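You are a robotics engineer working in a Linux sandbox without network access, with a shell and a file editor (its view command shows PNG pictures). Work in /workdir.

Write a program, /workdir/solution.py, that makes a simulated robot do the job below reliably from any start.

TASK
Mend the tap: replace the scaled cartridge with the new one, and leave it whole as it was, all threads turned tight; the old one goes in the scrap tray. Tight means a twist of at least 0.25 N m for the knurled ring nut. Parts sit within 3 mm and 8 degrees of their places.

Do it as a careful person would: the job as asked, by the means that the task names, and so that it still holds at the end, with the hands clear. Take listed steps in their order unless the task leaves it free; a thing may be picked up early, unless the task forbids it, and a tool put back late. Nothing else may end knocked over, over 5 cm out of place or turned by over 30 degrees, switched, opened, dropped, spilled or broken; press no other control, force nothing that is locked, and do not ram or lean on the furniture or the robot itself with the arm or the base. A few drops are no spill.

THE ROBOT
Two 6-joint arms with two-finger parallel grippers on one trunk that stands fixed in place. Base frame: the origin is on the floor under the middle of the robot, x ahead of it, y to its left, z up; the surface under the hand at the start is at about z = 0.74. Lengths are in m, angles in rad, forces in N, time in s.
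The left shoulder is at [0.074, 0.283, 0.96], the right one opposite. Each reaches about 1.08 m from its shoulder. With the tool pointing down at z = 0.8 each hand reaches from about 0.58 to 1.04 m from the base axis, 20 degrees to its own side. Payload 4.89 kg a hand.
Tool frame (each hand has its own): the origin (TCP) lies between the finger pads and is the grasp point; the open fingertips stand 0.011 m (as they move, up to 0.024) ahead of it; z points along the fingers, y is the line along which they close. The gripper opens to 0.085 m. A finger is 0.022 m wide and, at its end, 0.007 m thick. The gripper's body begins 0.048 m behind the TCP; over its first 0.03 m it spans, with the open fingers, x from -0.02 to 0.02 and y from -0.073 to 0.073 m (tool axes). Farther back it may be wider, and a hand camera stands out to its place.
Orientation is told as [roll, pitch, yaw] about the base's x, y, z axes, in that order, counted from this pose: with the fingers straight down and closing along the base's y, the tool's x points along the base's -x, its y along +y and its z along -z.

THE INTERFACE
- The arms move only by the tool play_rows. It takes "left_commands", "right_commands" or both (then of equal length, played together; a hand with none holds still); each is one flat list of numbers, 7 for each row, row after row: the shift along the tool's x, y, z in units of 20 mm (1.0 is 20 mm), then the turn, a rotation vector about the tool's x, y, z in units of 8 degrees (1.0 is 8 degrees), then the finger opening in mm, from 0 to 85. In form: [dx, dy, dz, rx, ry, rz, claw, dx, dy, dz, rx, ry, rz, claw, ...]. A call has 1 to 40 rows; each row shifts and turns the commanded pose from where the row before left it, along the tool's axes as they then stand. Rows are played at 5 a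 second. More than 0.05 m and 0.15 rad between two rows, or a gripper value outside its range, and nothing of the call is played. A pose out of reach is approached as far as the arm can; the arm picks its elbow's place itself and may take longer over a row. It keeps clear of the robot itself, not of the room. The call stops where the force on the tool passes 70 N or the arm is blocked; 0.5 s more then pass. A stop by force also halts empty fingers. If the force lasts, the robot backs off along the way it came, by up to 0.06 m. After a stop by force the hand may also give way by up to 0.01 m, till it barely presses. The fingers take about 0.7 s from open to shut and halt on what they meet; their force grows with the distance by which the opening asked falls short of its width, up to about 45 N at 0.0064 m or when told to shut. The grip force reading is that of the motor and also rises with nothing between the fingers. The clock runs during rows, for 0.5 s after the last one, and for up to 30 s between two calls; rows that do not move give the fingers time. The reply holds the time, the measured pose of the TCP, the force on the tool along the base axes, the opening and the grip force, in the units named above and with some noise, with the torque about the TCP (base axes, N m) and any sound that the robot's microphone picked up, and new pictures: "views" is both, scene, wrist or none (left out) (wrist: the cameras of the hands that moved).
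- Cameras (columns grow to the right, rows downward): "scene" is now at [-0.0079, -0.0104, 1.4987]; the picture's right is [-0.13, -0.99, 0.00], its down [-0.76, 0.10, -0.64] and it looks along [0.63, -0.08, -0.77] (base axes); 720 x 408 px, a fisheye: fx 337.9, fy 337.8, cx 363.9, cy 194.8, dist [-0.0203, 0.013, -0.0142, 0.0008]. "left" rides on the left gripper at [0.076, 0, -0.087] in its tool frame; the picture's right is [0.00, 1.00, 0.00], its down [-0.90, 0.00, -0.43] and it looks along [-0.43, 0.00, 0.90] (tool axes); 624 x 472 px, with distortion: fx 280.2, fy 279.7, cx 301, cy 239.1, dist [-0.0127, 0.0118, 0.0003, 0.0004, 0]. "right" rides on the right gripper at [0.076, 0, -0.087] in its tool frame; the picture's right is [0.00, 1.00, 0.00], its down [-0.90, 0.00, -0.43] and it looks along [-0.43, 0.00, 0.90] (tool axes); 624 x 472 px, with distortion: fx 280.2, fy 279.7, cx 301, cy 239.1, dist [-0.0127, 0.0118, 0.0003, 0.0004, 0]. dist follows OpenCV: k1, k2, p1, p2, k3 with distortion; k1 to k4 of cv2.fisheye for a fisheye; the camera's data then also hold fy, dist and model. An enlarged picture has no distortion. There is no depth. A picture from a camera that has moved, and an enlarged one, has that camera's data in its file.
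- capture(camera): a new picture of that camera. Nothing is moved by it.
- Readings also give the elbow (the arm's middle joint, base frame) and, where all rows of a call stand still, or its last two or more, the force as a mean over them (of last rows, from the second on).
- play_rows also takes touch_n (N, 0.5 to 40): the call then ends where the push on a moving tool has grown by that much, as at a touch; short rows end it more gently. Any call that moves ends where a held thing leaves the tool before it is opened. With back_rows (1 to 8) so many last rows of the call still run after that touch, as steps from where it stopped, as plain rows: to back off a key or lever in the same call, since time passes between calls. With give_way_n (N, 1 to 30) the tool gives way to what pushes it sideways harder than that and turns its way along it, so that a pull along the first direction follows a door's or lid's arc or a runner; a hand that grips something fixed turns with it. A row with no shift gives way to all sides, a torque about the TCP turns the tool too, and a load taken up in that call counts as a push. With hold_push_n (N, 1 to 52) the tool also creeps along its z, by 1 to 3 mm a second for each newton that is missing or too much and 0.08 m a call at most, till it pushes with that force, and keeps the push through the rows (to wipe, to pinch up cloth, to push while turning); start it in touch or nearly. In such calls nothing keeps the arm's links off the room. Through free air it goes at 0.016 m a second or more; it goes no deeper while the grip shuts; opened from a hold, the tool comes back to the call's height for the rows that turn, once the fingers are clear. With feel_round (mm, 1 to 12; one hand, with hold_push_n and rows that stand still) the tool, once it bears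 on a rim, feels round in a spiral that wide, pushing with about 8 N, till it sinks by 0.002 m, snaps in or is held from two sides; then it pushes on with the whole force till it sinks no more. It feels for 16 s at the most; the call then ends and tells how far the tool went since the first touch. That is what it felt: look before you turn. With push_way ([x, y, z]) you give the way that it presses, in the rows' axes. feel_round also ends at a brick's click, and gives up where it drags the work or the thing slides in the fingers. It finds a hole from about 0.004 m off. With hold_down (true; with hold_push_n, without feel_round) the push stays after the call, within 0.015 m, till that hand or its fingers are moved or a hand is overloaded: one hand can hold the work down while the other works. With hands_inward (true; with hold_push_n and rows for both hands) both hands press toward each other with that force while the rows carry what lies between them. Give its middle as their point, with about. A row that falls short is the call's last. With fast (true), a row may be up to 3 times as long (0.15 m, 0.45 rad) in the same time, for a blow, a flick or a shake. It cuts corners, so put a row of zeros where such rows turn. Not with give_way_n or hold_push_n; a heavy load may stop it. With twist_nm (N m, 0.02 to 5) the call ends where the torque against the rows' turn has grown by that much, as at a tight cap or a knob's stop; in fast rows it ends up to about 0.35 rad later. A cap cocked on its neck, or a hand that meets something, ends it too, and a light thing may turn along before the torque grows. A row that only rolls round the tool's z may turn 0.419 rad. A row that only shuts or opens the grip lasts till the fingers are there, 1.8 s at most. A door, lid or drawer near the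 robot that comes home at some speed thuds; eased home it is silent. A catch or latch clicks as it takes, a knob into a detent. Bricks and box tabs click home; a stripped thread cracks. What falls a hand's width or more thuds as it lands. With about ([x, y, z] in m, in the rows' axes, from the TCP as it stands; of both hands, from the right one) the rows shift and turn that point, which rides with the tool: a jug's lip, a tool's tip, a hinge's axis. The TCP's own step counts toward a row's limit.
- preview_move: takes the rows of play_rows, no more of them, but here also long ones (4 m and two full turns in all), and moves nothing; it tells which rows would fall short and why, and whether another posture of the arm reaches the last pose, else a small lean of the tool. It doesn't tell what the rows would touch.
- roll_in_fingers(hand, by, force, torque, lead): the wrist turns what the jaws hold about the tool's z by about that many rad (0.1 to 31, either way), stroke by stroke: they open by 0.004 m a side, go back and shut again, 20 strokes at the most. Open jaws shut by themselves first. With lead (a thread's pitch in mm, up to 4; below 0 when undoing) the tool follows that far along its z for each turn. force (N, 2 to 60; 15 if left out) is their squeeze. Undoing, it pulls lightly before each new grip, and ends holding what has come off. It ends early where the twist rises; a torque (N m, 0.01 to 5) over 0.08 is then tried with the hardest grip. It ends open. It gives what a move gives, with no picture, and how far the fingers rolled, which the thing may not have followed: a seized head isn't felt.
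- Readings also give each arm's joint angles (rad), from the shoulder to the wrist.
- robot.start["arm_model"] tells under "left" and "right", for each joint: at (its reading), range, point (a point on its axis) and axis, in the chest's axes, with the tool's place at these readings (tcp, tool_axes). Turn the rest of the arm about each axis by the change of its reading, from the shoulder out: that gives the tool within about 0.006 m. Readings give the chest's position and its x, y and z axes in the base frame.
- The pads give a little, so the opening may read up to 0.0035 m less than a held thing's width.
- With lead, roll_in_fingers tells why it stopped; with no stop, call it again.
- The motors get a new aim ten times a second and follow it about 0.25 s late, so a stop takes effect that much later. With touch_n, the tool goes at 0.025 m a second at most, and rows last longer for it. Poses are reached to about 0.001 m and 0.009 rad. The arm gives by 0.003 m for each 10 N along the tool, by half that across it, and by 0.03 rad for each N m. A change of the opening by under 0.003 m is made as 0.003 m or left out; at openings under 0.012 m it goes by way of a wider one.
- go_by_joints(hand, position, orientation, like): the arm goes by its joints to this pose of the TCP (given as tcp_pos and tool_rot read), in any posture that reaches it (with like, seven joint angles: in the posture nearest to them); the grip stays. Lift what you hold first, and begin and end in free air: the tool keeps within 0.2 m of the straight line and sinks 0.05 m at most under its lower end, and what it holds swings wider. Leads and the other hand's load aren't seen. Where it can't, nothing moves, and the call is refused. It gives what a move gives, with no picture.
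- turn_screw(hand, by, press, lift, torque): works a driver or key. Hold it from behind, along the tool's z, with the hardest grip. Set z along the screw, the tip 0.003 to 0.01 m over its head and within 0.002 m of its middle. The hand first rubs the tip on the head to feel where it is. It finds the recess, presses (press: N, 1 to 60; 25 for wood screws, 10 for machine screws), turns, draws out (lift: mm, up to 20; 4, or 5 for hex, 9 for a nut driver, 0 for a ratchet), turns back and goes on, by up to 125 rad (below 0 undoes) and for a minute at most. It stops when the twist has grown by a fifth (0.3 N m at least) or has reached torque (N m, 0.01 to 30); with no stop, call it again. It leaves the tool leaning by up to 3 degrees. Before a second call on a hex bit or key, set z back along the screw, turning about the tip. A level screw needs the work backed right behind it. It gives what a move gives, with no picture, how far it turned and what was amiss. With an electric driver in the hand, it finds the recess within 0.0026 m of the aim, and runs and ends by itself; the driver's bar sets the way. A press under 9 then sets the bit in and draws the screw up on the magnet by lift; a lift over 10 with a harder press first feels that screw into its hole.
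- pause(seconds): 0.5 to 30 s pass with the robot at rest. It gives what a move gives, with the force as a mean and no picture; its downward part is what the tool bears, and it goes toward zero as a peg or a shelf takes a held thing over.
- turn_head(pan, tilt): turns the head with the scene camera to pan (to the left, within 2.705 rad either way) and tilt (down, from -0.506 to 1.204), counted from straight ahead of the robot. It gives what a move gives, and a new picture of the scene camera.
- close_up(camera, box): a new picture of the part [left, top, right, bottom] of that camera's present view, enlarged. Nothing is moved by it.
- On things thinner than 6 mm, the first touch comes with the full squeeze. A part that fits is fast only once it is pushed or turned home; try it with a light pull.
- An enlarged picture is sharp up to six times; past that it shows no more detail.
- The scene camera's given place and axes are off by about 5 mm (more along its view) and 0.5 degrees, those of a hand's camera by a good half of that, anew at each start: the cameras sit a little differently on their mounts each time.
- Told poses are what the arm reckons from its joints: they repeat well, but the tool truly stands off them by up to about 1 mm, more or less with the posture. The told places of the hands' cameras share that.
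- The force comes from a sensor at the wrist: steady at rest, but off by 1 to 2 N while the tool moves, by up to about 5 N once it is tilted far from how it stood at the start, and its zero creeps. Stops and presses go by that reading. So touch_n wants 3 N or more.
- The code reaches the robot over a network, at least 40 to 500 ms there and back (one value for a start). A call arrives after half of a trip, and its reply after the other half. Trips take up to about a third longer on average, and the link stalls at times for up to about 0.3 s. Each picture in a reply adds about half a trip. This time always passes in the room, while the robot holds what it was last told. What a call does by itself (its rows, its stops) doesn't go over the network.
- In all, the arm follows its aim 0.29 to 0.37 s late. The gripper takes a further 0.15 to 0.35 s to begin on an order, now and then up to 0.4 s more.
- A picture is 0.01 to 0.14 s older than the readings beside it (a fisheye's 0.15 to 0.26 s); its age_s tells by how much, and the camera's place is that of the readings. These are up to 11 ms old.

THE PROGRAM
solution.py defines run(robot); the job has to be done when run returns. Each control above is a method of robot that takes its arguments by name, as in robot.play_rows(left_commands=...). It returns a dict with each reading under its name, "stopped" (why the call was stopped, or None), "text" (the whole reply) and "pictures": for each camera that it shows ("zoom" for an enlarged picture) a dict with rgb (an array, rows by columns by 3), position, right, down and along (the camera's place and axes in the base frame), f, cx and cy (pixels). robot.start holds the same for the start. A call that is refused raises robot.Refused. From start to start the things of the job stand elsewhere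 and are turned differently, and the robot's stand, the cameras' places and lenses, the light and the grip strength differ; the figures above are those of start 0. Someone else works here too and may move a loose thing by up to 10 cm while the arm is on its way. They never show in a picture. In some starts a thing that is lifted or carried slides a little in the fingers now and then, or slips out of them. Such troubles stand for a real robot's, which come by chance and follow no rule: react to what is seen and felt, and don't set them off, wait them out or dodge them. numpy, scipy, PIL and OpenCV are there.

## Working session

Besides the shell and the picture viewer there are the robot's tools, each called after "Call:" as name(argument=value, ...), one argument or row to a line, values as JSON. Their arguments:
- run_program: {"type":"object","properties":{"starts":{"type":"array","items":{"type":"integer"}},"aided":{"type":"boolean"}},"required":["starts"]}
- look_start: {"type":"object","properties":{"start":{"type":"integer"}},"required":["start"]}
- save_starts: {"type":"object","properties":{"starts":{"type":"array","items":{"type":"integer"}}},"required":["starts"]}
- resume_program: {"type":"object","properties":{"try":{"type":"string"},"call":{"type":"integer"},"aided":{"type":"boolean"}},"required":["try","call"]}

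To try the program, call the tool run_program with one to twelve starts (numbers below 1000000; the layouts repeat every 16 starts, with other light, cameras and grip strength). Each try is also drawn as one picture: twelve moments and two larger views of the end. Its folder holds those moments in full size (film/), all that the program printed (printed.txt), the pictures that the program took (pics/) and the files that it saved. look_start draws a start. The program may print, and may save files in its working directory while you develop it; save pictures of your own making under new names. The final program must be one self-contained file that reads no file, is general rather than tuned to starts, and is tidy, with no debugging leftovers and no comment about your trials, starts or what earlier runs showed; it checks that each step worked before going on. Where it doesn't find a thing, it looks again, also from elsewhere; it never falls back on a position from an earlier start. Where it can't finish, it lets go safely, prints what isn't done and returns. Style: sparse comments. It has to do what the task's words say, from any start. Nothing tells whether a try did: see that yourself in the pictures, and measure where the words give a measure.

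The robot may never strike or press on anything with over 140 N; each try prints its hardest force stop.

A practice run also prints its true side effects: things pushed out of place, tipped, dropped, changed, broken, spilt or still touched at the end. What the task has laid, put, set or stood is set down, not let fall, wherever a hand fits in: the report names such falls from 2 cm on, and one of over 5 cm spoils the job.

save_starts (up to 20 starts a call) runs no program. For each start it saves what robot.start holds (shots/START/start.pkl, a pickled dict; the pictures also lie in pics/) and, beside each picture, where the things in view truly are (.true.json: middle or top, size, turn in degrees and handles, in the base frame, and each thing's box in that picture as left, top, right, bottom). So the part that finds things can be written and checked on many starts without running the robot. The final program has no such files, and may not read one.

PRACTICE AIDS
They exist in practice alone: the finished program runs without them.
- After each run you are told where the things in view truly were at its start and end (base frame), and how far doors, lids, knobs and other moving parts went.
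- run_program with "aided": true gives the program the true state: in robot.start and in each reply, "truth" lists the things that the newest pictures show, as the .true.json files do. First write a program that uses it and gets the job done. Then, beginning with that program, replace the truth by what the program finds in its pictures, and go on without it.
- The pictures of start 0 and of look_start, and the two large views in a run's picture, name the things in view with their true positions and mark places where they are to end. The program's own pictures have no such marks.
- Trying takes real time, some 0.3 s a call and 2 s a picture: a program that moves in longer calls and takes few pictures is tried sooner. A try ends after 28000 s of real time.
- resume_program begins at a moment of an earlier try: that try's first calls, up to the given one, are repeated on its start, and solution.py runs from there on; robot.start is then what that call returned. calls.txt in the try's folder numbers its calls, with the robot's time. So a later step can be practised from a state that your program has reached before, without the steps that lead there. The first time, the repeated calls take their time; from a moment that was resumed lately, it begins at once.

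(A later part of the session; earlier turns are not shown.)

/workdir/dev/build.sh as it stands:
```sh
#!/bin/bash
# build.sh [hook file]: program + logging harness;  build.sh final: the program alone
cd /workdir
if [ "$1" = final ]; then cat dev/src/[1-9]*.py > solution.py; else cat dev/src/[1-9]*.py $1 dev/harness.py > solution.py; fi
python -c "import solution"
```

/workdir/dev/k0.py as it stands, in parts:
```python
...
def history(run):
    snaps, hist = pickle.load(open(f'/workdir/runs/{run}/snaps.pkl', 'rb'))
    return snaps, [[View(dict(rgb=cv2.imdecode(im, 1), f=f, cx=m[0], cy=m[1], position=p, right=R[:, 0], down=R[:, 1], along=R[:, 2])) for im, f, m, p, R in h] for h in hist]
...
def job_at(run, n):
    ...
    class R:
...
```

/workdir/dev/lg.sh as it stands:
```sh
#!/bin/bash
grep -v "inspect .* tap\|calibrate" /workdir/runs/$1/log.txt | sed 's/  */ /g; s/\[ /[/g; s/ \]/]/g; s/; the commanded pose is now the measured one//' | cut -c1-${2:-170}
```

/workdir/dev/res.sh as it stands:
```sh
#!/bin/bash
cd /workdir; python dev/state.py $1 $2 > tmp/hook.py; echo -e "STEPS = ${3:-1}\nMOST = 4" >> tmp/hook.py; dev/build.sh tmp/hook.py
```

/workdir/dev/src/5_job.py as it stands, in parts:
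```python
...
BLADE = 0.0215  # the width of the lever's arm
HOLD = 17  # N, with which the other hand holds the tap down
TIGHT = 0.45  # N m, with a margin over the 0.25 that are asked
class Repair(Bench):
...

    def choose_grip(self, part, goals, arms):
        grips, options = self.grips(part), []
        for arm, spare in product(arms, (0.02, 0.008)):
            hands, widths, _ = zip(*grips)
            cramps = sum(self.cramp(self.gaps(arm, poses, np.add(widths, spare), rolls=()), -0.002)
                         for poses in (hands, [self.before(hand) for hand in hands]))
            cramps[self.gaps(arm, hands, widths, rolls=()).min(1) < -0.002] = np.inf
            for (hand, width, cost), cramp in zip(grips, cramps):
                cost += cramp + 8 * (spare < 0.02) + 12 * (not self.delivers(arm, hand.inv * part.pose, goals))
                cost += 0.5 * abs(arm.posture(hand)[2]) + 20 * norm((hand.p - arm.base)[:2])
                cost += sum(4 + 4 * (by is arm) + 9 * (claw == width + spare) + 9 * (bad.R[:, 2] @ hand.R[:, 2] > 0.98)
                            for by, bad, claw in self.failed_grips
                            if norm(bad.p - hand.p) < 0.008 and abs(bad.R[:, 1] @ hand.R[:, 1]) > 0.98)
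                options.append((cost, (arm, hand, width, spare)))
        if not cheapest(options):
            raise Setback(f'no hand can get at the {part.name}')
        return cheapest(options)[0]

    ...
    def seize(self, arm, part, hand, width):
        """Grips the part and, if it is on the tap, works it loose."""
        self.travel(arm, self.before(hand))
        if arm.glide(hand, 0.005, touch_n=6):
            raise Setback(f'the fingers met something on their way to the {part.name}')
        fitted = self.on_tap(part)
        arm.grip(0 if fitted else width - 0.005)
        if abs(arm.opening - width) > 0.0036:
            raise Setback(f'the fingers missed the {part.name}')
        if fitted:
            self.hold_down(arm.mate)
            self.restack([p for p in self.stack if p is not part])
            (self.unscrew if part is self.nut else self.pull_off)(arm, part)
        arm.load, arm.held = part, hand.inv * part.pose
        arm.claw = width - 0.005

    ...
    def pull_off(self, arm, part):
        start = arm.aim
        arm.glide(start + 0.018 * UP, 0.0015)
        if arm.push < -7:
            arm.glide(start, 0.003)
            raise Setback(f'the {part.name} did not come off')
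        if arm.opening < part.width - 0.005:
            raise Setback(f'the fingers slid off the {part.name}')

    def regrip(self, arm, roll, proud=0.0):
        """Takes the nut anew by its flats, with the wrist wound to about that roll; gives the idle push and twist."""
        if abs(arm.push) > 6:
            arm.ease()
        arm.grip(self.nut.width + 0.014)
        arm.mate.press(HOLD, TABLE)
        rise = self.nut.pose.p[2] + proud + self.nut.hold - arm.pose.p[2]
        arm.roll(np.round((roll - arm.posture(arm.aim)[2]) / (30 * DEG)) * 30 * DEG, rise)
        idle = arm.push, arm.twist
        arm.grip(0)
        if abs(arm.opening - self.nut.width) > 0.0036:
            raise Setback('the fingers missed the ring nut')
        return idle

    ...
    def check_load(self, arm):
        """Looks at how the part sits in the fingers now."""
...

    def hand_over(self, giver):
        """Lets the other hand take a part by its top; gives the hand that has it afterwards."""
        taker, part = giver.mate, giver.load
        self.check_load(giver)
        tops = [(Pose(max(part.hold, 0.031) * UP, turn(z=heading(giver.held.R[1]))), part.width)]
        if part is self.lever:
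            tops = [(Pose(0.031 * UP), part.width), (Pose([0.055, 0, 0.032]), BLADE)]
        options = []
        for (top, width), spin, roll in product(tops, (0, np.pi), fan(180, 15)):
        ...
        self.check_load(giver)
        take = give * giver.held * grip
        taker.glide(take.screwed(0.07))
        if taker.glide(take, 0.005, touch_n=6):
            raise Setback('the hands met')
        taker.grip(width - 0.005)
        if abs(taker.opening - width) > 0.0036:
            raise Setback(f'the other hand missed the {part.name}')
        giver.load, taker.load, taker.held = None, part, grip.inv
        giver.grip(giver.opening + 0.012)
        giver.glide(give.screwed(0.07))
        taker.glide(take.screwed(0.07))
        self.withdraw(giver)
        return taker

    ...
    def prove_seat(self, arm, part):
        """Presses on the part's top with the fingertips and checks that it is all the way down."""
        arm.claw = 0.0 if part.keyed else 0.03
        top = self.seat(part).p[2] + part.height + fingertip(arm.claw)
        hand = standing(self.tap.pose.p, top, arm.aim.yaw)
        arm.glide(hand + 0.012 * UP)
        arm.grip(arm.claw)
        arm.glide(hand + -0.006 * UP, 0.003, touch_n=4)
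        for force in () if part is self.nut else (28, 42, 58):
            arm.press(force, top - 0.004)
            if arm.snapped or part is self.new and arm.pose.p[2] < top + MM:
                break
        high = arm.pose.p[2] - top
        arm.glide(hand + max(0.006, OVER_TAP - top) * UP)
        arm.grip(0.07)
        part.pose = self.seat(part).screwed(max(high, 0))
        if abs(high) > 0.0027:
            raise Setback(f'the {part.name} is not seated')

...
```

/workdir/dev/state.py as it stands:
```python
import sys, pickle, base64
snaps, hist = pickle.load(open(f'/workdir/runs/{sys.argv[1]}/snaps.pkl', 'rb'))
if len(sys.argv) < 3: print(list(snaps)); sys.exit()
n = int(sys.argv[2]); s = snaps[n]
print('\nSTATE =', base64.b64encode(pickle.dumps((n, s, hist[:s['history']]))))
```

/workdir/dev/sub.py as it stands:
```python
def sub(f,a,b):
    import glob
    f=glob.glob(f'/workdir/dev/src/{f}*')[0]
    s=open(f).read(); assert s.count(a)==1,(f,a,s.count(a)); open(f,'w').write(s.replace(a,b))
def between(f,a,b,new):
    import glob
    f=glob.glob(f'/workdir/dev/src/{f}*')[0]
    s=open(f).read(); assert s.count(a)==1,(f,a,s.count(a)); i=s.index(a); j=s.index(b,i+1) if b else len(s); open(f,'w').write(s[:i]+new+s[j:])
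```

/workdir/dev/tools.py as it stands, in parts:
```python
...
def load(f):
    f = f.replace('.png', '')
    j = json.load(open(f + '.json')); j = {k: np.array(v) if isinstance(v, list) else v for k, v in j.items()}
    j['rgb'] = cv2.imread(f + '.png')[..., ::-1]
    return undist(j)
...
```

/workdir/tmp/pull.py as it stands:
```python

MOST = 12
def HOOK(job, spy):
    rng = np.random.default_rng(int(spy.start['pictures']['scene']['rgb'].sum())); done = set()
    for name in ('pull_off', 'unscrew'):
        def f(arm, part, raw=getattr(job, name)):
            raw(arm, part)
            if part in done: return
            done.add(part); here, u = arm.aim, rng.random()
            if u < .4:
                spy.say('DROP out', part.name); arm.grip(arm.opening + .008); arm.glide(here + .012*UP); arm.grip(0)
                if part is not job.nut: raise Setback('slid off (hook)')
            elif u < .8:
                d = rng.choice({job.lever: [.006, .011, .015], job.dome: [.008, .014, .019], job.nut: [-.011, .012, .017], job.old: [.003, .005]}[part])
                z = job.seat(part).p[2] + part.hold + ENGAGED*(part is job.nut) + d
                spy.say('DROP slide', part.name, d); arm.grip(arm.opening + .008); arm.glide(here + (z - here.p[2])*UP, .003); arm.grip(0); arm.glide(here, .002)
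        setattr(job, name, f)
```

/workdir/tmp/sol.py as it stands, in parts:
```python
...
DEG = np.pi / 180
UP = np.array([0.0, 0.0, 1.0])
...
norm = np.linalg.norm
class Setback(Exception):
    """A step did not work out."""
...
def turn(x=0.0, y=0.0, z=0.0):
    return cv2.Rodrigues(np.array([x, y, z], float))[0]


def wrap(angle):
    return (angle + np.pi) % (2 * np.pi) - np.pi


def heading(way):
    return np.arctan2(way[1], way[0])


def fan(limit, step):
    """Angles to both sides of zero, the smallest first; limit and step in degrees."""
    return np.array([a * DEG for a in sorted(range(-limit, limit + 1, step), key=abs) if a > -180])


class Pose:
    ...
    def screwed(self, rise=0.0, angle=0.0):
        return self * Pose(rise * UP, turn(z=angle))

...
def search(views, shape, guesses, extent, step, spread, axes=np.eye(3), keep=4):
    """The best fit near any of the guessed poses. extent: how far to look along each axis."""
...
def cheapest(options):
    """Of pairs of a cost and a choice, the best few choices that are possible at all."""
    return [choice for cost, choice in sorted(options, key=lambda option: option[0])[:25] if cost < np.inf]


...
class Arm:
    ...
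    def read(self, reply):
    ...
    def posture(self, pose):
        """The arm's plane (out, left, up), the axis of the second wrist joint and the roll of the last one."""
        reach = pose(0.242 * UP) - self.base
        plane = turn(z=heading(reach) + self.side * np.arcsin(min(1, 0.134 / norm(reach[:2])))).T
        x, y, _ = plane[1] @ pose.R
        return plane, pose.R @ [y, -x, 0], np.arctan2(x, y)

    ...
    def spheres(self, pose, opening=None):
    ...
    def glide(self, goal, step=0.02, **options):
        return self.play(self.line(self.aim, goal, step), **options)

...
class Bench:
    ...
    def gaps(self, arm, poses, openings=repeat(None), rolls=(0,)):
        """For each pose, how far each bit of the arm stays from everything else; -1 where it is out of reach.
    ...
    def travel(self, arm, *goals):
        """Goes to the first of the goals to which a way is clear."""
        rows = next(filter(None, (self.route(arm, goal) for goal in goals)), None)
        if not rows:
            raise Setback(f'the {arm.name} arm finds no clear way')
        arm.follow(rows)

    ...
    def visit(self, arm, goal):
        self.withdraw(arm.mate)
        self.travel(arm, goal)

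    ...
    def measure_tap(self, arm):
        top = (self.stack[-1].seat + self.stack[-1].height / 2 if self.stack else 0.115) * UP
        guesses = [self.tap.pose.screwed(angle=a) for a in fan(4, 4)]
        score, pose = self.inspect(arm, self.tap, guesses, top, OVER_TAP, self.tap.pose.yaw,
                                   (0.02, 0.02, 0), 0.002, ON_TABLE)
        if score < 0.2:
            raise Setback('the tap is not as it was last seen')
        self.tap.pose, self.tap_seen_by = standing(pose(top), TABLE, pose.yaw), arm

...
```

```bash
cd /workdir && cp -r dev/src tmp/src_057 && PYTHONPATH=dev python - <<'EOF'
from sub import *
sub(5, """                cost += sum(4 + 4 * (by is arm) + 9 * (claw == width + spare) + 9 * (bad.R[:, 2] @ hand.R[:, 2] > 0.98)
                            for by, bad, claw in self.failed_grips
                            if norm(bad.p - hand.p) < 0.008 and abs(bad.R[:, 1] @ hand.R[:, 1]) > 0.98)
                options.append((cost, (arm, hand, width, spare)))
""", """                options.append((cost + self.mistrust(arm, hand, width + spare), (arm, hand, width, spare)))
""")
sub(5, """    def choose_grip(self, part, goals, arms):
""", """    def mistrust(self, arm, hand, claw):
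        \"\"\"A cost for each time that a grip like this one has failed.\"\"\"
        return sum(4 + 4 * (by is arm) + 9 * (tried == claw) + 9 * (bad.R[:, 2] @ hand.R[:, 2] > 0.98)
                   for by, bad, tried in self.failed_grips
                   if norm(bad.p - hand.p) < 0.008 and abs(bad.R[:, 1] @ hand.R[:, 1]) > 0.98)

    def choose_grip(self, part, goals, arms):
""")
between(5, "    def hand_over(self, giver):", "        giver.load, taker.load, taker.held = None", '''    def meetings(self, giver):
        """Ways for the other hand to take the held part by its top, each with a cost."""
        taker, part = giver.mate, giver.load
        tops = [(Pose(max(part.hold, 0.031) * UP, turn(z=heading(giver.held.R[1]) + a)), part.width, 40 * abs(a))
                for a in fan(15, 15)]
        if part is self.lever:
            tops = [(Pose(0.031 * UP), part.width, 0)]
            tops += [(Pose([x, 0, 0.024 + 0.14 * x]), BLADE, 100 * x) for x in (0.055, 0.075)]
        for (top, width, cost), spin, roll in product(tops, (0, np.pi), fan(180, 15)):
            grip = top.screwed(angle=spin)
            right = Pose([0.56, 0.02, 1.17], turn(z=45 * DEG) @ turn(y=-90 * DEG) @ turn(z=roll))
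            give = right if giver.side < 0 else right * (giver.held * grip).inv
            take = give * giver.held * grip
            way = [take.screwed(back) for back in (0, 0.005, 0.01, 0.02, 0.07)]
            if min(self.gaps(giver, [give, give.screwed(0.07)], rolls=()).min(),
                   self.gaps(taker, way, rolls=()).min()) < 0.01:
                continue
            a = giver.spheres(give)
            b = np.vstack([taker.spheres(pose, width + spare) for pose in way for spare in (0, 0.012)])
            if (cdist(b[:, :3], a[:, :3]) - a[:, 3] - b[:, 3:]).min() > -0.002:
                x, y, z = (take if giver.side < 0 else give).R[:, 2]
                cost += 10 * abs(x - y) - 10 * z + abs(giver.posture(give)[2]) + abs(taker.posture(take)[2])
                yield cost + self.mistrust(taker, grip, width), (give, grip, width)

    def hand_over(self, giver):
        """Lets the other hand take a part by its top; gives the hand that has it afterwards."""
        taker, part = giver.mate, giver.load
        self.check_load(giver)
        options = cheapest(self.meetings(giver))
        if not options:
            return giver
        give, grip, width = options[0]
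        self.visit(giver, give)
        taker.claw = width + 0.012
        self.travel(taker, (give * giver.held * grip).screwed(0.07))
        self.check_load(giver)
        take = give * giver.held * grip
        taker.glide(take.screwed(0.07))
        if not taker.glide(take, 0.005, touch_n=6):
            taker.grip(width - LIGHT)
        if abs(taker.opening - width) > 0.0036:
            self.failed_grips.append((taker, grip, width))
            raise Setback(f'the other hand did not get hold of the {part.name}')
''')
sub(5, "arm.grip(0 if fitted else width - 0.005)", "arm.grip(width - (FIRM if fitted else LIGHT))")
sub(5, "arm.claw = width - 0.005", "arm.claw = width - LIGHT")
sub(5, """        arm.grip(0)
        if abs(arm.opening - self.nut.width)""", """        arm.grip(self.nut.width - FIRM)
        if abs(arm.opening - self.nut.width)""")
sub(5, "if arm.opening < part.width - 0.005:", "if arm.opening < part.width - LIGHT:")
sub(5, "HOLD = 17 ", "LIGHT, FIRM = 0.005, 0.009  # by how much the fingers are told to close past a part's width\nHOLD = 17 ")
sub(5, "if abs(high) > 0.0027:", "if not -0.005 < high < 0.0027:")
sub(4, """        if score < 0.2:
            raise Setback('the tap is not""", """        if score < (0.2 if self.stack else 0.16):
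            raise Setback('the tap is not""")
EOF
grep -n "giver.load, taker.load" -B6 -A8 dev/src/5_job.py | tail -20
cat > dev/k30.py <<'EOF'
from k0 import *
import re, os
for f in sorted(glob.glob('/workdir/runs/*/log.txt')):
    run = f.split('/')[-2]
    m = re.search(r'\[(\d+) \d+s\] == hand_over (\w+)', open(f).read())
    if not m or not os.path.exists(f'/workdir/runs/{run}/snaps.pkl'): continue
    try: job = job_at(run, int(m[1]))
    except Exception as e: print(run, 'x', repr(e)[:40]); continue
    g = job.arms[m[2] == 'right']
    o = sorted(job.meetings(g), key=lambda t: t[0]); seen = {}
    for c, (give, grip, w) in o: seen.setdefault((round(grip.p[0]*1000), round(np.degrees(wrap(2*(grip.yaw - o[0][1][1].yaw))/2))), round(c, 1))
    print(run, g.load.name, np.round(g.held.p*1000), np.round(g.held.rotvec/DEG), seen)
EOF
cd dev && python k30.py
```

```text
215-        taker.glide(take.screwed(0.07))
216-        if not taker.glide(take, 0.005, touch_n=6):
217-            taker.grip(width - LIGHT)
218-        if abs(taker.opening - width) > 0.0036:
219-            self.failed_grips.append((taker, grip, width))
220-            raise Setback(f'the other hand did not get hold of the {part.name}')
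221:        giver.load, taker.load, taker.held = None, part, grip.inv
222-        giver.grip(giver.opening + 0.012)
223-        giver.glide(give.screwed(0.07))
224-        taker.glide(take.screwed(0.07))
225-        self.withdraw(giver)
226-        return taker
227-
228-    # Putting down
229-
033_start39 lever [0. 0. 1.] [   0. -180.    0.] {(0, 0): np.float64(0.0), (55, 0): np.float64(5.5), (75, 0): np.float64(7.5)}
036_start62 dome [6. 0. 6.] [ 101. -101.  -42.] {(0, 0): np.float64(-4.7), (0, -15): np.float64(5.5), (0, 15): np.float64(5.5)}
036_start65 lever [ 0. -0.  2.] [ -0. 180.  -0.] {(0, 0): np.float64(0.0), (55, 0): np.float64(5.5), (75, 0): np.float64(7.5)}
036_start67 lever [-0. 13. -9.] [87.  8. -8.] {(55, 0): np.float64(-1.6), (75, 0): np.float64(0.4)}
036_start69 lever [0. 0. 2.] [   0. -180.    0.] {(0, 0): np.float64(0.0), (55, 0): np.float64(5.5), (75, 0): np.float64(7.5)}
036_start71 lever [-0. -0.  1.] [   0. -180.    0.] {(0, 0): np.float64(0.0), (55, 0): np.float64(5.5), (75, 0): np.float64(7.5)}
036_start72 lever [ 2. 13. -6.] [ 94.  36. -44.] {(55, 0): np.float64(-1.8), (75, 0): np.float64(0.2)}
037_start48 new cartridge [-10.   0.  -8.] [-108.   30. -111.] {(0, 0): np.float64(-6.5), (0, -15): np.float64(3.7), (0, 15): np.float64(3.7)}
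037_start49 new cartridge [-10.   0.  -8.] [-116.   18. -120.] {(0, 0): np.float64(-6.5), (0, 15): np.float64(3.7), (0, -15): np.float64(3.7)}
037_start51 new cartridge [-10.   0.  -8.] [-103.   37. -106.] {(0, 0): np.float64(-6.5), (0, -15): np.float64(3.7), (0, 15): np.float64(3.7)}
037_start52 dome [-10.   0.  -8.] [-0. 90. -0.] {(0, 0): np.float64(-6.5), (0, 15): np.float64(3.7), (0, -15): np.float64(3.7)}
037_start53 new cartridge [-10.   0.  -8.] [110.  28. 112.] {(0, 0): np.float64(-6.5), (0, -15): np.float64(3.7), (0, 15): np.float64(3.7)}
037_start54 new cartridge [-10.   0.  -8.] [ 98.  43. 100.] {(0, 0): np.float64(-6.5), (0, 15): np.float64(3.7), (0, -15): np.float64(3.7)}
037_start55 new cartridge [-10.   0.  -8.] [ 97.  42. 101.] {(0, 0): np.float64(-6.5), (0, 15): np.float64(3.7), (0, -15): np.float64(3.7)}
037_start56 new cartridge [-10.   0.  -8.] [-100.   41. -102.] {(0, 0): np.float64(-6.5), (0, -15): np.float64(3.7), (0, 15): np.float64(3.7)}
038_start67 lever [-2.  0. -8.] [61. 72. 63.] {(0, 0): np.float64(-5.4), (75, 0): np.float64(2.1)}
039_start72 lever [-2.  0. -8.] [62. 74. 61.] {(0, 0): np.float64(-5.6), (75, 0): np.float64(2.0)}
040_start63 lever [45.  0. -1.] [ -0. 180.  -0.] {(0, 0): np.float64(1.0), (55, 0): np.float64(5.5), (75, 0): np.float64(7.5)}
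041_start64 lever [-45.   0.  -0.] [-180.    0.   -0.] {(0, 0): np.float64(0.0), (55, 0): np.float64(6.5), (75, 0): np.float64(8.5)}
043_start71 lever [0. 0. 1.] [   0. -180.    0.] {(0, 0): np.float64(0.0), (55, 0): np.float64(5.5), (75, 0): np.float64(7.5)}
045_start37 dome [ 0. -0. 12.] [   0. -180.    0.] {(0, 0): np.float64(1.6), (0, -15): np.float64(11.8), (0, 15): np.float64(11.8)}
046_start36 lever [-1.  0. -7.] [ 98. 103.  41.] {(0, 0): np.float64(-2.7), (55, 0): np.float64(2.9), (75, 0): np.float64(4.9)}
048_start43 lever [ 20.   0. -98.] [ -0. -85.  -0.] {(0, 0): np.float64(-2.0), (55, 0): np.float64(4.4), (75, 0): np.float64(6.3)}
050_start40 dome [-20.   0.  -8.] [-0. 90. -0.] {(0, 0): np.float64(-9.7), (0, 15): np.float64(0.5), (0, -15): np.float64(1.1)}
057_start16 lever [0. 0. 1.] [  47. -174.    0.] {(0, 0): np.float64(0.5), (55, 0): np.float64(6.0), (75, 0): np.float64(8.0)}
057_start17 lever [-0.  0.  2.] [   0. -180.    0.] {(0, 0): np.float64(0.0), (55, 0): np.float64(5.5), (75, 0): np.float64(7.5)}
057_start19 lever [-2. -0. -8.] [ 1. 92.  1.] {(0, 0): np.float64(-7.9), (55, 0): np.float64(-2.4), (75, 0): np.float64(-0.4)}
057_start20 lever [48. -0.  4.] [  -0. -179.    0.] {(0, 0): np.float64(1.0), (55, 0): np.float64(5.4), (75, 0): np.float64(7.4)}
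057_start27 lever [-67.   0.  42.] [-175.   -0.   43.] {(0, 0): np.float64(0.5), (55, 0): np.float64(5.9), (75, 0): np.float64(7.9)}
```

```bash
cd /workdir/dev && sed -i "s/    o = sorted(job.meetings/    g.opening = g.claw + .004\n    o = sorted(job.meetings/; s/round(c, 1))/float(round(c, 1)))/" k30.py && python k30.py
```

```text
033_start39 lever [0. 0. 1.] [   0. -180.    0.] {(55, 0): 5.5, (75, 0): 7.5}
036_start62 dome [6. 0. 6.] [ 101. -101.  -42.] {(0, 0): -4.7, (0, -15): 5.5, (0, 15): 5.5}
036_start65 lever [ 0. -0.  2.] [ -0. 180.  -0.] {(55, 0): 5.5, (75, 0): 7.5}
036_start67 lever [-0. 13. -9.] [87.  8. -8.] {(55, 0): -1.6, (75, 0): 0.4}
036_start69 lever [0. 0. 2.] [   0. -180.    0.] {(55, 0): 5.5, (75, 0): 7.5}
036_start71 lever [-0. -0.  1.] [   0. -180.    0.] {(55, 0): 5.5, (75, 0): 7.5}
036_start72 lever [ 2. 13. -6.] [ 94.  36. -44.] {(55, 0): -1.8, (75, 0): 0.2}
037_start48 new cartridge [-10.   0.  -8.] [-108.   30. -111.] {(0, 0): -6.5, (0, -15): 3.7, (0, 15): 3.7}
037_start49 new cartridge [-10.   0.  -8.] [-116.   18. -120.] {(0, 0): -6.5, (0, 15): 3.7, (0, -15): 3.7}
037_start51 new cartridge [-10.   0.  -8.] [-103.   37. -106.] {(0, 0): -6.5, (0, -15): 3.7, (0, 15): 3.7}
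037_start52 dome [-10.   0.  -8.] [-0. 90. -0.] {(0, 0): -6.5, (0, 15): 3.7, (0, -15): 3.7}
037_start53 new cartridge [-10.   0.  -8.] [110.  28. 112.] {(0, 0): -6.5, (0, -15): 3.7, (0, 15): 3.7}
037_start54 new cartridge [-10.   0.  -8.] [ 98.  43. 100.] {(0, 0): -6.5, (0, 15): 3.7, (0, -15): 3.7}
037_start55 new cartridge [-10.   0.  -8.] [ 97.  42. 101.] {(0, 0): -6.5, (0, 15): 3.7, (0, -15): 3.7}
037_start56 new cartridge [-10.   0.  -8.] [-100.   41. -102.] {(0, 0): -6.5, (0, -15): 3.7, (0, 15): 3.7}
038_start67 lever [-2.  0. -8.] [61. 72. 63.] {(0, 0): -5.4, (55, 0): 0.1, (75, 0): 2.1}
039_start72 lever [-2.  0. -8.] [62. 74. 61.] {(0, 0): -5.6, (55, 0): -0.1, (75, 0): 2.0}
040_start63 lever [45.  0. -1.] [ -0. 180.  -0.] {(0, 0): 1.0, (75, 0): 7.5}
041_start64 lever [-45.   0.  -0.] [-180.    0.   -0.] {(0, 0): 0.0, (75, 0): 8.5}
043_start71 lever [0. 0. 1.] [   0. -180.    0.] {(55, 0): 5.5, (75, 0): 7.5}
045_start37 dome [ 0. -0. 12.] [   0. -180.    0.] {(0, 0): 1.6, (0, -15): 11.8, (0, 15): 11.8}
046_start36 lever [-1.  0. -7.] [ 98. 103.  41.] {(0, 0): -2.7, (55, 0): 2.9, (75, 0): 4.9}
048_start43 lever [ 20.   0. -98.] [ -0. -85.  -0.] {(0, 0): -2.0, (55, 0): 4.4}
050_start40 dome [-20.   0.  -8.] [-0. 90. -0.] {(0, 0): -9.7, (0, 15): 0.5, (0, -15): 1.1}
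057_start16 lever [0. 0. 1.] [  47. -174.    0.] {(55, 0): 6.0, (75, 0): 8.0}
057_start17 lever [-0.  0.  2.] [   0. -180.    0.] {(55, 0): 5.5, (75, 0): 7.5}
057_start19 lever [-2. -0. -8.] [ 1. 92.  1.] {(55, 0): -2.4, (75, 0): -0.4}
057_start20 lever [48. -0.  4.] [  -0. -179.    0.] {(0, 0): 1.0, (75, 0): 7.4}
057_start27 lever [-67.   0.  42.] [-175.   -0.   43.] {(0, 0): 0.5, (55, 0): 5.9}
```

```bash
cd /workdir && awk 'length > 120 {print FILENAME": "FNR}' dev/src/*.py; dev/res.sh 057_start16 69 3
```

```text
(no output)
```

Call:
resume_program(
  try="057_start16",
  call=69,
  aided=true,
)

```text
start 16: the program ran to its end; ended at 417 s after 139 calls; force stops 0; side effects: none; picture: runs/058_start16/film.png
truly, at the start (base frame, m): mixer tap middle [0.794, 0.075, 0.802], turned 116.0 degrees; new cartridge middle [0.794, 0.323, 0.776], turned 74.0 degrees; chrome dome middle [0.773, 0.065, 0.871], turned 116.0 degrees; tap lever middle [0.802, 0.079, 0.906], turned 116.0 degrees; tap scrap top [0.671, -0.234, 0.744], turned 95.0 degrees; leaflet middle [0.511, 0.208, 0.873], turned 92.0 degrees; small teal t-shirt middle [0.497, -0.121, 0.777], its own corners (two of the hem, then the upper outer ends) [[0.427, -0.122, 0.742], [0.481, -0.123, 0.741], [0.524, -0.216, 0.741], [0.437, -0.04, 0.745]], the middle of its top edge [0.588, -0.128, 0.741], 20% lying open; scrap tray middle [0.671, -0.234, 0.754], turned 95.0 degrees
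truly, at the end (base frame, m): mixer tap middle [0.794, 0.075, 0.802], turned 116.0 degrees; new cartridge middle [0.794, 0.323, 0.776], turned 74.0 degrees; knurled ring nut middle [0.695, -0.09, 0.752], turned 147.0 degrees; chrome dome middle [0.886, 0.216, 0.759], turned 116.0 degrees; tap lever middle [0.739, 0.224, 0.756], turned 115.0 degrees; scaled cartridge middle [0.775, 0.065, 0.872], turned 116.0 degrees; tap scrap top [0.671, -0.234, 0.744], turned 95.0 degrees
```

```bash
cd /workdir && dev/lg.sh 058_start16 130 | head -40; grep -E "unscrew|pull_off" runs/058_start16/rows.txt | cut -c1-170 | head -14; dev/build.sh tmp/pull.py
```

```text
[69 0s] == hand_over right
[70 0s] check_load right 0.47 seen [-1.2 0.1 0.9] [-47.1 170.5 -1.4] held [-1. 0.4 1.2] [-47.1 170.5 -1.4] est [858.6 -27.8 833.5]
[74 163s] check_load right 0.46 seen [-1. -0.7 2.7] [-47.6 172.3 -0.9] held [-1. 0.4 1.2] [-47.1 170.5 -1.4] est [558.8 18.7 1168.
[83 180s] hand_over right left 
[86 186s] check_load left 0.49 seen [-54.2 -0.1 -33.6] [0.1 1.5 0.3] held [-55. 0. -31.7] [0. 0. 0.] err [-0.6 -0.9 5.2] yaw 0.1 t
[89 192s] lower left 1.7 at [744.5 229. 773.4] 
[92 195s] glance left lever 0.46 err [-0.3 0.1 -0.1] yaw 0.9 tilt 0.1/0 off [-0.4 -0.1 -0.] 
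[92 195s] choose_grip lever left [695. 205. 763.2] yaw 26 tilt 0 0.02 
[98 208s] inspect left lever 0.41 err [-0.5 0.1 -0.5] yaw 0.1 tilt 1.2/0 
[98 208s] choose_grip lever left [694.2 205.3 763.2] yaw 26 tilt 0 0.02 
[105 220s] check_load left 0.51 seen [0.2 0.3 -23.9] [-0.1 -0.4 -1.] held [0. 0. -23.2] [0. 0. 0.] err [-1.3 0.1 0.2] yaw 1.1 tilt
[108 226s] lower left 0.6 at [709.9 210.2 763.8] 
[111 229s] glance left lever 0.38 err [-0.4 -0. -0.1] yaw 0.7 tilt 0.1/0 off [0.2 0.3 -0.] 
[117 236s] choose_grip dome left [772.9 64.8 877.3] yaw 26 tilt 0 0.02 
[123 251s] measure_tap left err [-0.3 0.2 0.] yaw 0.4 tilt 0.0/0 at [773.1 65.] 26.4 
[123 251s] choose_grip dome left [773.1 65. 877.3] yaw 26 tilt 0 0.02 
[132 272s] press right z 0.7956 F 14.6
[133 276s] ! {'heard': 'pop'}
[140 286s] check_load left 0.50 seen [0.2 -0.1 -24.6] [-0.1 1.1 -0.] held [0. 0. -25.3] [0. 0. 0.] err [-1.2 -0.7 -0.5] yaw 0.7 ti
[142 291s] check_load left 0.48 seen [0.1 0.4 -24.4] [-0.1 0.9 -0.] held [0. 0. -25.3] [0. 0. 0.] err [-0.7 0. 0.3] yaw 0.7 tilt 0
[144 296s] lower left -0.2 at [884.9 215.2 765.1] 
[147 299s] glance left dome 0.47 err [-0.4 -0.2 -0.] yaw 0.4 tilt 0.1/0 off [0.6 0.8 0.] 
[153 306s] choose_grip ring nut left [773.1 65. 879.] yaw 26 tilt 0 0.02 
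[158 320s] measure_tap left err [-0.1 0.3 0.] yaw 0.4 tilt 0.0/0 at [773.3 65.] 26.4 
[158 320s] choose_grip ring nut left [773.3 65. 879.] yaw 26 tilt 0 0.02 
[167 338s] press right z 0.7956 F 17.3
[168 339s] press right z 0.7956 F 17.3
[173 351s] press right z 0.7956 F 16.6
[178 362s] press right z 0.7956 F 17.3
[183 373s] press right z 0.7956 F 17.1
[194 394s] check_load left 0.60 seen [-0.7 0.4 -21.1] [-0. 0.2 -0.] held [0. 0. -24.5] [0. 0. 0.] err [-1.2 0.7 0.4] yaw -0.6 tilt
[197 400s] check_load left 0.63 seen [-0.1 0.6 -23.8] [-0. -0.1 -0.] held [0. 0. -24.5] [0. 0. 0.] err [0. 0.6 0.4] yaw -0.7 tilt 
[199 405s] lower left -0.3 at [695.4 -89.5 764.2] 
[202 409s] glance left ring nut 0.65 err [-0.3 0.2 -0.] yaw -0.6 tilt 0.1/0 off [-0.3 0.2 0.] 
[208 416s] END cpu 12 MB 301
133 275.6 pick/pull_off left n=13 claw=46 [0.7731,0.0643,0.8955] [0.003,-0.002,0.466] [0.1,-0.2,-0.5] [0.02,0.01,-0.02] 0.0554 54.5 other [-3.8, -3.4, 14.7] None
168 339.1 pick/unscrew left n=1 claw=62 [0.7726,0.0646,0.8801] [-0.004,-0.001,0.461] [-0.2,0.0,0.3] [0.0,-0.04,0.02] 0.0628 0.1 other [-5.0, -4.1, 17.3] None
169 341.8 pick/unscrew left n=8 claw=62 [0.7727,0.0643,0.879] [0.0,0.002,-2.682] [-0.1,0.1,0.2] [-0.03,0.01,-0.02] 0.0628 0.0 other [-5.1, -3.7, 17.0] None
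170 344.0 pick/unscrew left n=1 claw=39 [0.7723,0.0642,0.8788] [0.0,0.002,-2.681] [-0.7,-1.1,0.3] [0.85,0.6,0.18] 0.0484 54.3 other [-5.2, -3.9, 17.2] None
171 347.4 pick/unscrew left n=13 claw=39 [0.7725,0.0653,0.8805] [0.002,-0.005,2.559] [-0.1,1.7,-3.6] [0.3,0.06,-0.03] 0.0484 53.8 other [-6.2, -4.6, 18.0] None
172 348.4 pick/unscrew left n=1 claw=39 [0.7726,0.0652,0.8806] [0.0,-0.007,2.557] [-3.1,5.9,0.5] [0.46,-0.44,0.06] 0.0484 54.1 other [-4.3, -3.2, 16.3] None
173 350.7 pick/unscrew left n=1 claw=62 [0.7728,0.065,0.8807] [-0.002,-0.007,2.559] [0.1,0.0,0.1] [0.0,0.02,0.0] 0.0624 0.0 other [-4.6, -3.9, 16.6] None
174 354.1 pick/unscrew left n=13 claw=62 [0.7722,0.0647,0.8806] [0.0,0.0,-2.684] [-0.1,0.0,-0.1] [0.0,-0.02,0.0] 0.0624 0.0 other [-4.7, -3.8, 16.8] None
175 355.7 pick/unscrew left n=1 claw=39 [0.7728,0.0644,0.8816] [-0.002,0.0,-2.681] [0.9,0.1,2.5] [0.31,-0.1,0.02] 0.0484 44.2 other [-5.0, -3.9, 17.1] None
176 359.1 pick/unscrew left n=13 claw=39 [0.773,0.0653,0.8835] [0.0,0.002,2.557] [4.1,-1.0,-5.7] [-0.01,-0.02,-0.05] 0.0484 44.2 other [-5.6, -4.2, 17.7] None
177 360.2 pick/unscrew left n=1 claw=39 [0.773,0.0653,0.8835] [0.0,0.002,2.559] [3.0,-0.4,-0.1] [0.03,0.06,-0.05] 0.0484 43.9 other [-5.2, -4.1, 17.5] None
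178 361.6 pick/unscrew left n=1 claw=62 [0.7725,0.0653,0.8839] [0.0,0.002,2.559] [-0.1,0.3,0.0] [-0.03,-0.02,-0.01] 0.0628 0.0 other [-4.8, -3.9, 17.3] None
179 365.0 pick/unscrew left n=13 claw=62 [0.7729,0.0646,0.8822] [0.0,0.0,-2.681] [0.0,-0.2,0.2] [0.02,0.01,-0.02] 0.0628 0.0 other [-4.4, -4.0, 16.9] None
180 366.6 pick/unscrew left n=1 claw=39 [0.7724,0.0645,0.8825] [0.0,0.0,-2.679] [-1.7,-0.1,1.3] [0.03,-0.01,0.0] 0.0484 43.7 other [-4.3, -4.1, 16.7] None
```

Call:
run_program(
  starts=[17,22,23,25,26,28,29,30],
  aided=true,
)

```text
start 17: the program ran to its end; ended at 998 s after 551 calls; force stops 0; side effects: none; picture: runs/059_start17/film.png
truly, at the start (base frame, m): mixer tap middle [0.858, 0.012, 0.802], turned 94.0 degrees; new cartridge middle [0.833, 0.237, 0.776], turned 80.0 degrees; chrome dome middle [0.835, 0.011, 0.871], turned 94.0 degrees; tap lever middle [0.866, 0.013, 0.906], turned 94.0 degrees; tap scrap top [0.781, -0.265, 0.744], turned 113.0 degrees; small teal t-shirt middle [0.547, -0.221, 0.777], its own corners (two of the hem, then the upper outer ends) [[0.477, -0.222, 0.742], [0.532, -0.223, 0.741], [0.574, -0.315, 0.741], [0.487, -0.14, 0.745]], the middle of its top edge [0.638, -0.228, 0.741], 20% lying open; leaflet middle [0.501, 0.142, 0.873], turned 90.0 degrees; white spares dish middle [0.832, 0.237, 0.746], turned 80.0 degrees; scrap tray middle [0.781, -0.265, 0.754], turned 113.0 degrees
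truly, at the end (base frame, m): mixer tap middle [0.852, 0.014, 0.802], turned 96.0 degrees; new cartridge middle [0.831, 0.011, 0.872], turned 95.0 degrees; chrome dome middle [0.829, 0.012, 0.871], turned 96.0 degrees; tap lever middle [0.86, 0.014, 0.906], turned 95.0 degrees; scaled cartridge middle [0.781, -0.27, 0.776], turned 96.0 degrees; tap scrap top [0.781, -0.265, 0.744], turned 113.0 degrees
Setback: the lever slipped out of the fingers
Setback: slid off (hook)
Setback: the ring nut slipped out of the fingers

start 22: the program ran to its end; ended at 1045 s after 514 calls; force stops 1, the hardest at 70 N; side effects: none; picture: runs/059_start22/film.png
truly, at the start (base frame, m): mixer tap middle [0.698, -0.011, 0.802], turned 118.0 degrees; new cartridge middle [0.661, 0.223, 0.776], turned 72.0 degrees; chrome dome middle [0.678, -0.022, 0.871], turned 118.0 degrees; tap lever middle [0.706, -0.007, 0.906], turned 118.0 degrees; tap scrap top [0.615, -0.251, 0.744], turned 127.0 degrees; leaflet middle [0.357, 0.107, 0.873], turned 99.0 degrees; scrap tray middle [0.615, -0.251, 0.754], turned 127.0 degrees; white spares dish middle [0.66, 0.224, 0.746], turned 72.0 degrees; small teal t-shirt middle [0.397, -0.221, 0.777], its own corners (two of the hem, then the upper outer ends) [[0.327, -0.222, 0.742], [0.382, -0.223, 0.741], [0.424, -0.315, 0.741], [0.337, -0.14, 0.745]], the middle of its top edge [0.488, -0.228, 0.741], 20% lying open
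truly, at the end (base frame, m): mixer tap middle [0.691, -0.012, 0.802], turned 119.0 degrees; new cartridge middle [0.673, -0.023, 0.872], turned 119.0 degrees; chrome dome middle [0.671, -0.023, 0.871], turned 147.0 degrees; tap lever middle [0.699, -0.008, 0.906], turned 118.0 degrees; scaled cartridge middle [0.615, -0.254, 0.776], turned 117.0 degrees; tap scrap top [0.615, -0.251, 0.744], turned 127.0 degrees
Setback: slid off (hook)
Setback: the right arm was stopped: stopped in row 12 (right hand): the force on the tool passed its limit at 70 N (the readings are from after the stop); the commanded pose is now the measured one
Setback: the dome is not where it was last seen

start 23: the program ran to its end; ended at 1213 s after 586 calls; force stops 0; side effects: none; picture: runs/059_start23/film.png
truly, at the start (base frame, m): mixer tap middle [0.839, 0.009, 0.802], turned 80.0 degrees; new cartridge middle [0.803, 0.233, 0.776], turned 61.0 degrees; chrome dome middle [0.816, 0.013, 0.871], turned 80.0 degrees; tap lever middle [0.847, 0.007, 0.906], turned 80.0 degrees; tap scrap top [0.754, -0.22, 0.744], turned 80.0 degrees; leaflet middle [0.547, 0.311, 0.873], turned 91.0 degrees; small teal t-shirt middle [0.547, -0.121, 0.777], its own corners (two of the hem, then the upper outer ends) [[0.477, -0.122, 0.742], [0.531, -0.123, 0.741], [0.574, -0.216, 0.741], [0.487, -0.04, 0.745]], the middle of its top edge [0.638, -0.128, 0.741], 20% lying open; scrap tray middle [0.754, -0.22, 0.754], turned 80.0 degrees; white spares dish middle [0.802, 0.234, 0.746], turned 61.0 degrees
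truly, at the end (base frame, m): mixer tap middle [0.839, 0.009, 0.802], turned 80.0 degrees; new cartridge middle [0.818, 0.012, 0.872], turned 80.0 degrees; chrome dome middle [0.816, 0.013, 0.871], turned 80.0 degrees; tap lever middle [0.847, 0.007, 0.906], turned 80.0 degrees; scaled cartridge middle [0.76, -0.222, 0.776], turned 50.0 degrees; tap scrap top [0.754, -0.22, 0.744], turned 80.0 degrees; leaflet middle [0.547, 0.311, 0.873], turned 91.0 degrees
Setback: slid off (hook)
Setback: slid off (hook)
Setback: slid off (hook)
Setback: the old cartridge slipped out of the fingers
Setback: the ring nut slipped out of the fingers

start 25: the program ran to its end; ended at 959 s after 500 calls; force stops 0; side effects: none; picture: runs/059_start25/film.png
truly, at the start (base frame, m): mixer tap middle [0.715, -0.007, 0.802], turned 81.0 degrees; new cartridge middle [0.703, 0.289, 0.776], turned 82.0 degrees; chrome dome middle [0.693, -0.004, 0.871], turned 81.0 degrees; tap lever middle [0.724, -0.009, 0.906], turned 81.0 degrees; tap scrap top [0.69, -0.302, 0.744], turned 114.0 degrees; leaflet middle [0.422, 0.213, 0.873], turned 96.0 degrees; scrap tray middle [0.69, -0.302, 0.754], turned 114.0 degrees; small teal t-shirt middle [0.447, -0.171, 0.777], its own corners (two of the hem, then the upper outer ends) [[0.377, -0.172, 0.742], [0.432, -0.173, 0.741], [0.474, -0.265, 0.741], [0.387, -0.09, 0.745]], the middle of its top edge [0.538, -0.178, 0.741], 20% lying open; white spares dish middle [0.702, 0.289, 0.746], turned 82.0 degrees
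truly, at the end (base frame, m): mixer tap middle [0.784, -0.028, 0.802], turned 80.0 degrees; new cartridge middle [0.763, -0.024, 0.872], turned 77.0 degrees; chrome dome middle [0.761, -0.024, 0.871], turned 80.0 degrees; tap lever middle [0.792, -0.029, 0.906], turned 81.0 degrees; scaled cartridge middle [0.69, -0.305, 0.776], turned 80.0 degrees; tap scrap top [0.69, -0.302, 0.744], turned 114.0 degrees
Setback: the lever slipped out of the fingers
Setback: slid off (hook)
Setback: the tap is not as it was last seen

start 26: the program ran to its end; ended at 805 s after 425 calls; force stops 0; side effects: none; picture: runs/059_start26/film.png
truly, at the start (base frame, m): mixer tap middle [0.736, 0.005, 0.802], turned 112.0 degrees; new cartridge middle [0.744, 0.201, 0.776], turned 82.0 degrees; chrome dome middle [0.714, -0.004, 0.871], turned 112.0 degrees; tap lever middle [0.744, 0.008, 0.906], turned 112.0 degrees; tap scrap top [0.628, -0.196, 0.744], turned 88.0 degrees; leaflet middle [0.428, 0.238, 0.873], turned 89.0 degrees; white spares dish middle [0.742, 0.201, 0.746], turned 82.0 degrees; small teal t-shirt middle [0.447, -0.171, 0.777], its own corners (two of the hem, then the upper outer ends) [[0.377, -0.172, 0.742], [0.431, -0.173, 0.741], [0.474, -0.266, 0.741], [0.387, -0.09, 0.745]], the middle of its top edge [0.538, -0.178, 0.741], 20% lying open; scrap tray middle [0.628, -0.196, 0.754], turned 88.0 degrees
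truly, at the end (base frame, m): mixer tap middle [0.735, 0.005, 0.802], turned 112.0 degrees; new cartridge middle [0.716, -0.003, 0.872], turned 112.0 degrees; chrome dome middle [0.714, -0.004, 0.871], turned 112.0 degrees; tap lever middle [0.744, 0.007, 0.906], turned 111.0 degrees; scaled cartridge middle [0.631, -0.199, 0.776], turned 141.0 degrees; tap scrap top [0.628, -0.196, 0.744], turned 88.0 degrees
Setback: slid off (hook)

start 28: the program ran to its end; ended at 920 s after 478 calls; force stops 0; side effects: none; picture: runs/059_start28/film.png
truly, at the start (base frame, m): mixer tap middle [0.762, 0.076, 0.802], turned 100.0 degrees; new cartridge middle [0.771, 0.295, 0.776], turned 85.0 degrees; chrome dome middle [0.74, 0.072, 0.871], turned 100.0 degrees; tap lever middle [0.771, 0.077, 0.906], turned 100.0 degrees; tap scrap top [0.769, -0.108, 0.744], turned 90.0 degrees; leaflet middle [0.491, 0.284, 0.873], turned 88.0 degrees; small teal t-shirt middle [0.497, -0.121, 0.777], its own corners (two of the hem, then the upper outer ends) [[0.427, -0.122, 0.742], [0.481, -0.123, 0.741], [0.524, -0.216, 0.741], [0.437, -0.04, 0.745]], the middle of its top edge [0.588, -0.128, 0.741], 20% lying open; white spares dish middle [0.769, 0.296, 0.746], turned 85.0 degrees; scrap tray middle [0.769, -0.108, 0.754], turned 90.0 degrees
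truly, at the end (base frame, m): mixer tap middle [0.753, 0.078, 0.802], turned 100.0 degrees; new cartridge middle [0.733, 0.074, 0.872], turned 99.0 degrees; chrome dome middle [0.731, 0.074, 0.871], turned 98.0 degrees; tap lever middle [0.762, 0.079, 0.906], turned 100.0 degrees; scaled cartridge middle [0.771, -0.117, 0.776], turned 104.0 degrees; tap scrap top [0.769, -0.116, 0.744], turned 88.0 degrees; leaflet middle [0.491, 0.284, 0.873], turned 88.0 degrees
Setback: the lever slipped out of the fingers
Setback: the lever slipped out of the fingers

start 29: the program ran to its end; ended at 983 s after 501 calls; force stops 0; side effects: none; picture: runs/059_start29/film.png
truly, at the start (base frame, m): mixer tap middle [0.739, -0.109, 0.802], turned 103.0 degrees; new cartridge middle [0.761, 0.072, 0.776], turned 74.0 degrees; chrome dome middle [0.716, -0.114, 0.871], turned 103.0 degrees; tap lever middle [0.747, -0.107, 0.906], turned 103.0 degrees; tap scrap top [0.792, -0.358, 0.744], turned 85.0 degrees; leaflet middle [0.493, 0.193, 0.873], turned 96.0 degrees; small teal t-shirt middle [0.497, -0.221, 0.777], its own corners (two of the hem, then the upper outer ends) [[0.427, -0.222, 0.742], [0.482, -0.223, 0.741], [0.524, -0.315, 0.741], [0.437, -0.14, 0.745]], the middle of its top edge [0.588, -0.228, 0.741], 20% lying open
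truly, at the end (base frame, m): mixer tap middle [0.731, -0.111, 0.802], turned 102.0 degrees; new cartridge middle [0.71, -0.116, 0.872], turned 102.0 degrees; chrome dome middle [0.709, -0.116, 0.871], turned 117.0 degrees; tap lever middle [0.739, -0.109, 0.906], turned 103.0 degrees; scaled cartridge middle [0.796, -0.358, 0.776], turned 101.0 degrees; tap scrap top [0.792, -0.358, 0.744], turned 85.0 degrees
Setback: the lever slipped out of the fingers
Setback: the dome is not where it was last seen

start 30: the program ran to its end; ended at 1160 s after 567 calls; force stops 0; side effects: none; picture: runs/059_start30/film.png
truly, at the start (base frame, m): mixer tap middle [0.813, 0.0, 0.802], turned 43.0 degrees; new cartridge middle [0.797, 0.331, 0.776], turned 125.0 degrees; chrome dome middle [0.797, 0.017, 0.871], turned 43.0 degrees; tap lever middle [0.819, -0.006, 0.906], turned 43.0 degrees; tap scrap top [0.734, -0.24, 0.744], turned 76.0 degrees; leaflet middle [0.499, 0.242, 0.873], turned 88.0 degrees; small teal t-shirt middle [0.497, -0.121, 0.777], its own corners (two of the hem, then the upper outer ends) [[0.427, -0.122, 0.742], [0.481, -0.123, 0.741], [0.524, -0.216, 0.741], [0.437, -0.04, 0.745]], the middle of its top edge [0.588, -0.128, 0.741], 20% lying open; scrap tray middle [0.734, -0.24, 0.754], turned 76.0 degrees
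truly, at the end (base frame, m): mixer tap middle [0.813, 0.0, 0.802], turned 43.0 degrees; new cartridge middle [0.799, 0.016, 0.872], turned 46.0 degrees; chrome dome middle [0.797, 0.017, 0.871], turned 42.0 degrees; tap lever middle [0.819, -0.006, 0.906], turned 43.0 degrees; scaled cartridge middle [0.714, -0.201, 0.776], turned 43.0 degrees; tap scrap top [0.732, -0.24, 0.744], turned 77.0 degrees
Setback: the lever slipped out of the fingers
Setback: slid off (hook)
Setback: the fingers met something on their way to the ring nut
Setback: the fingers met something on their way to the ring nut
```

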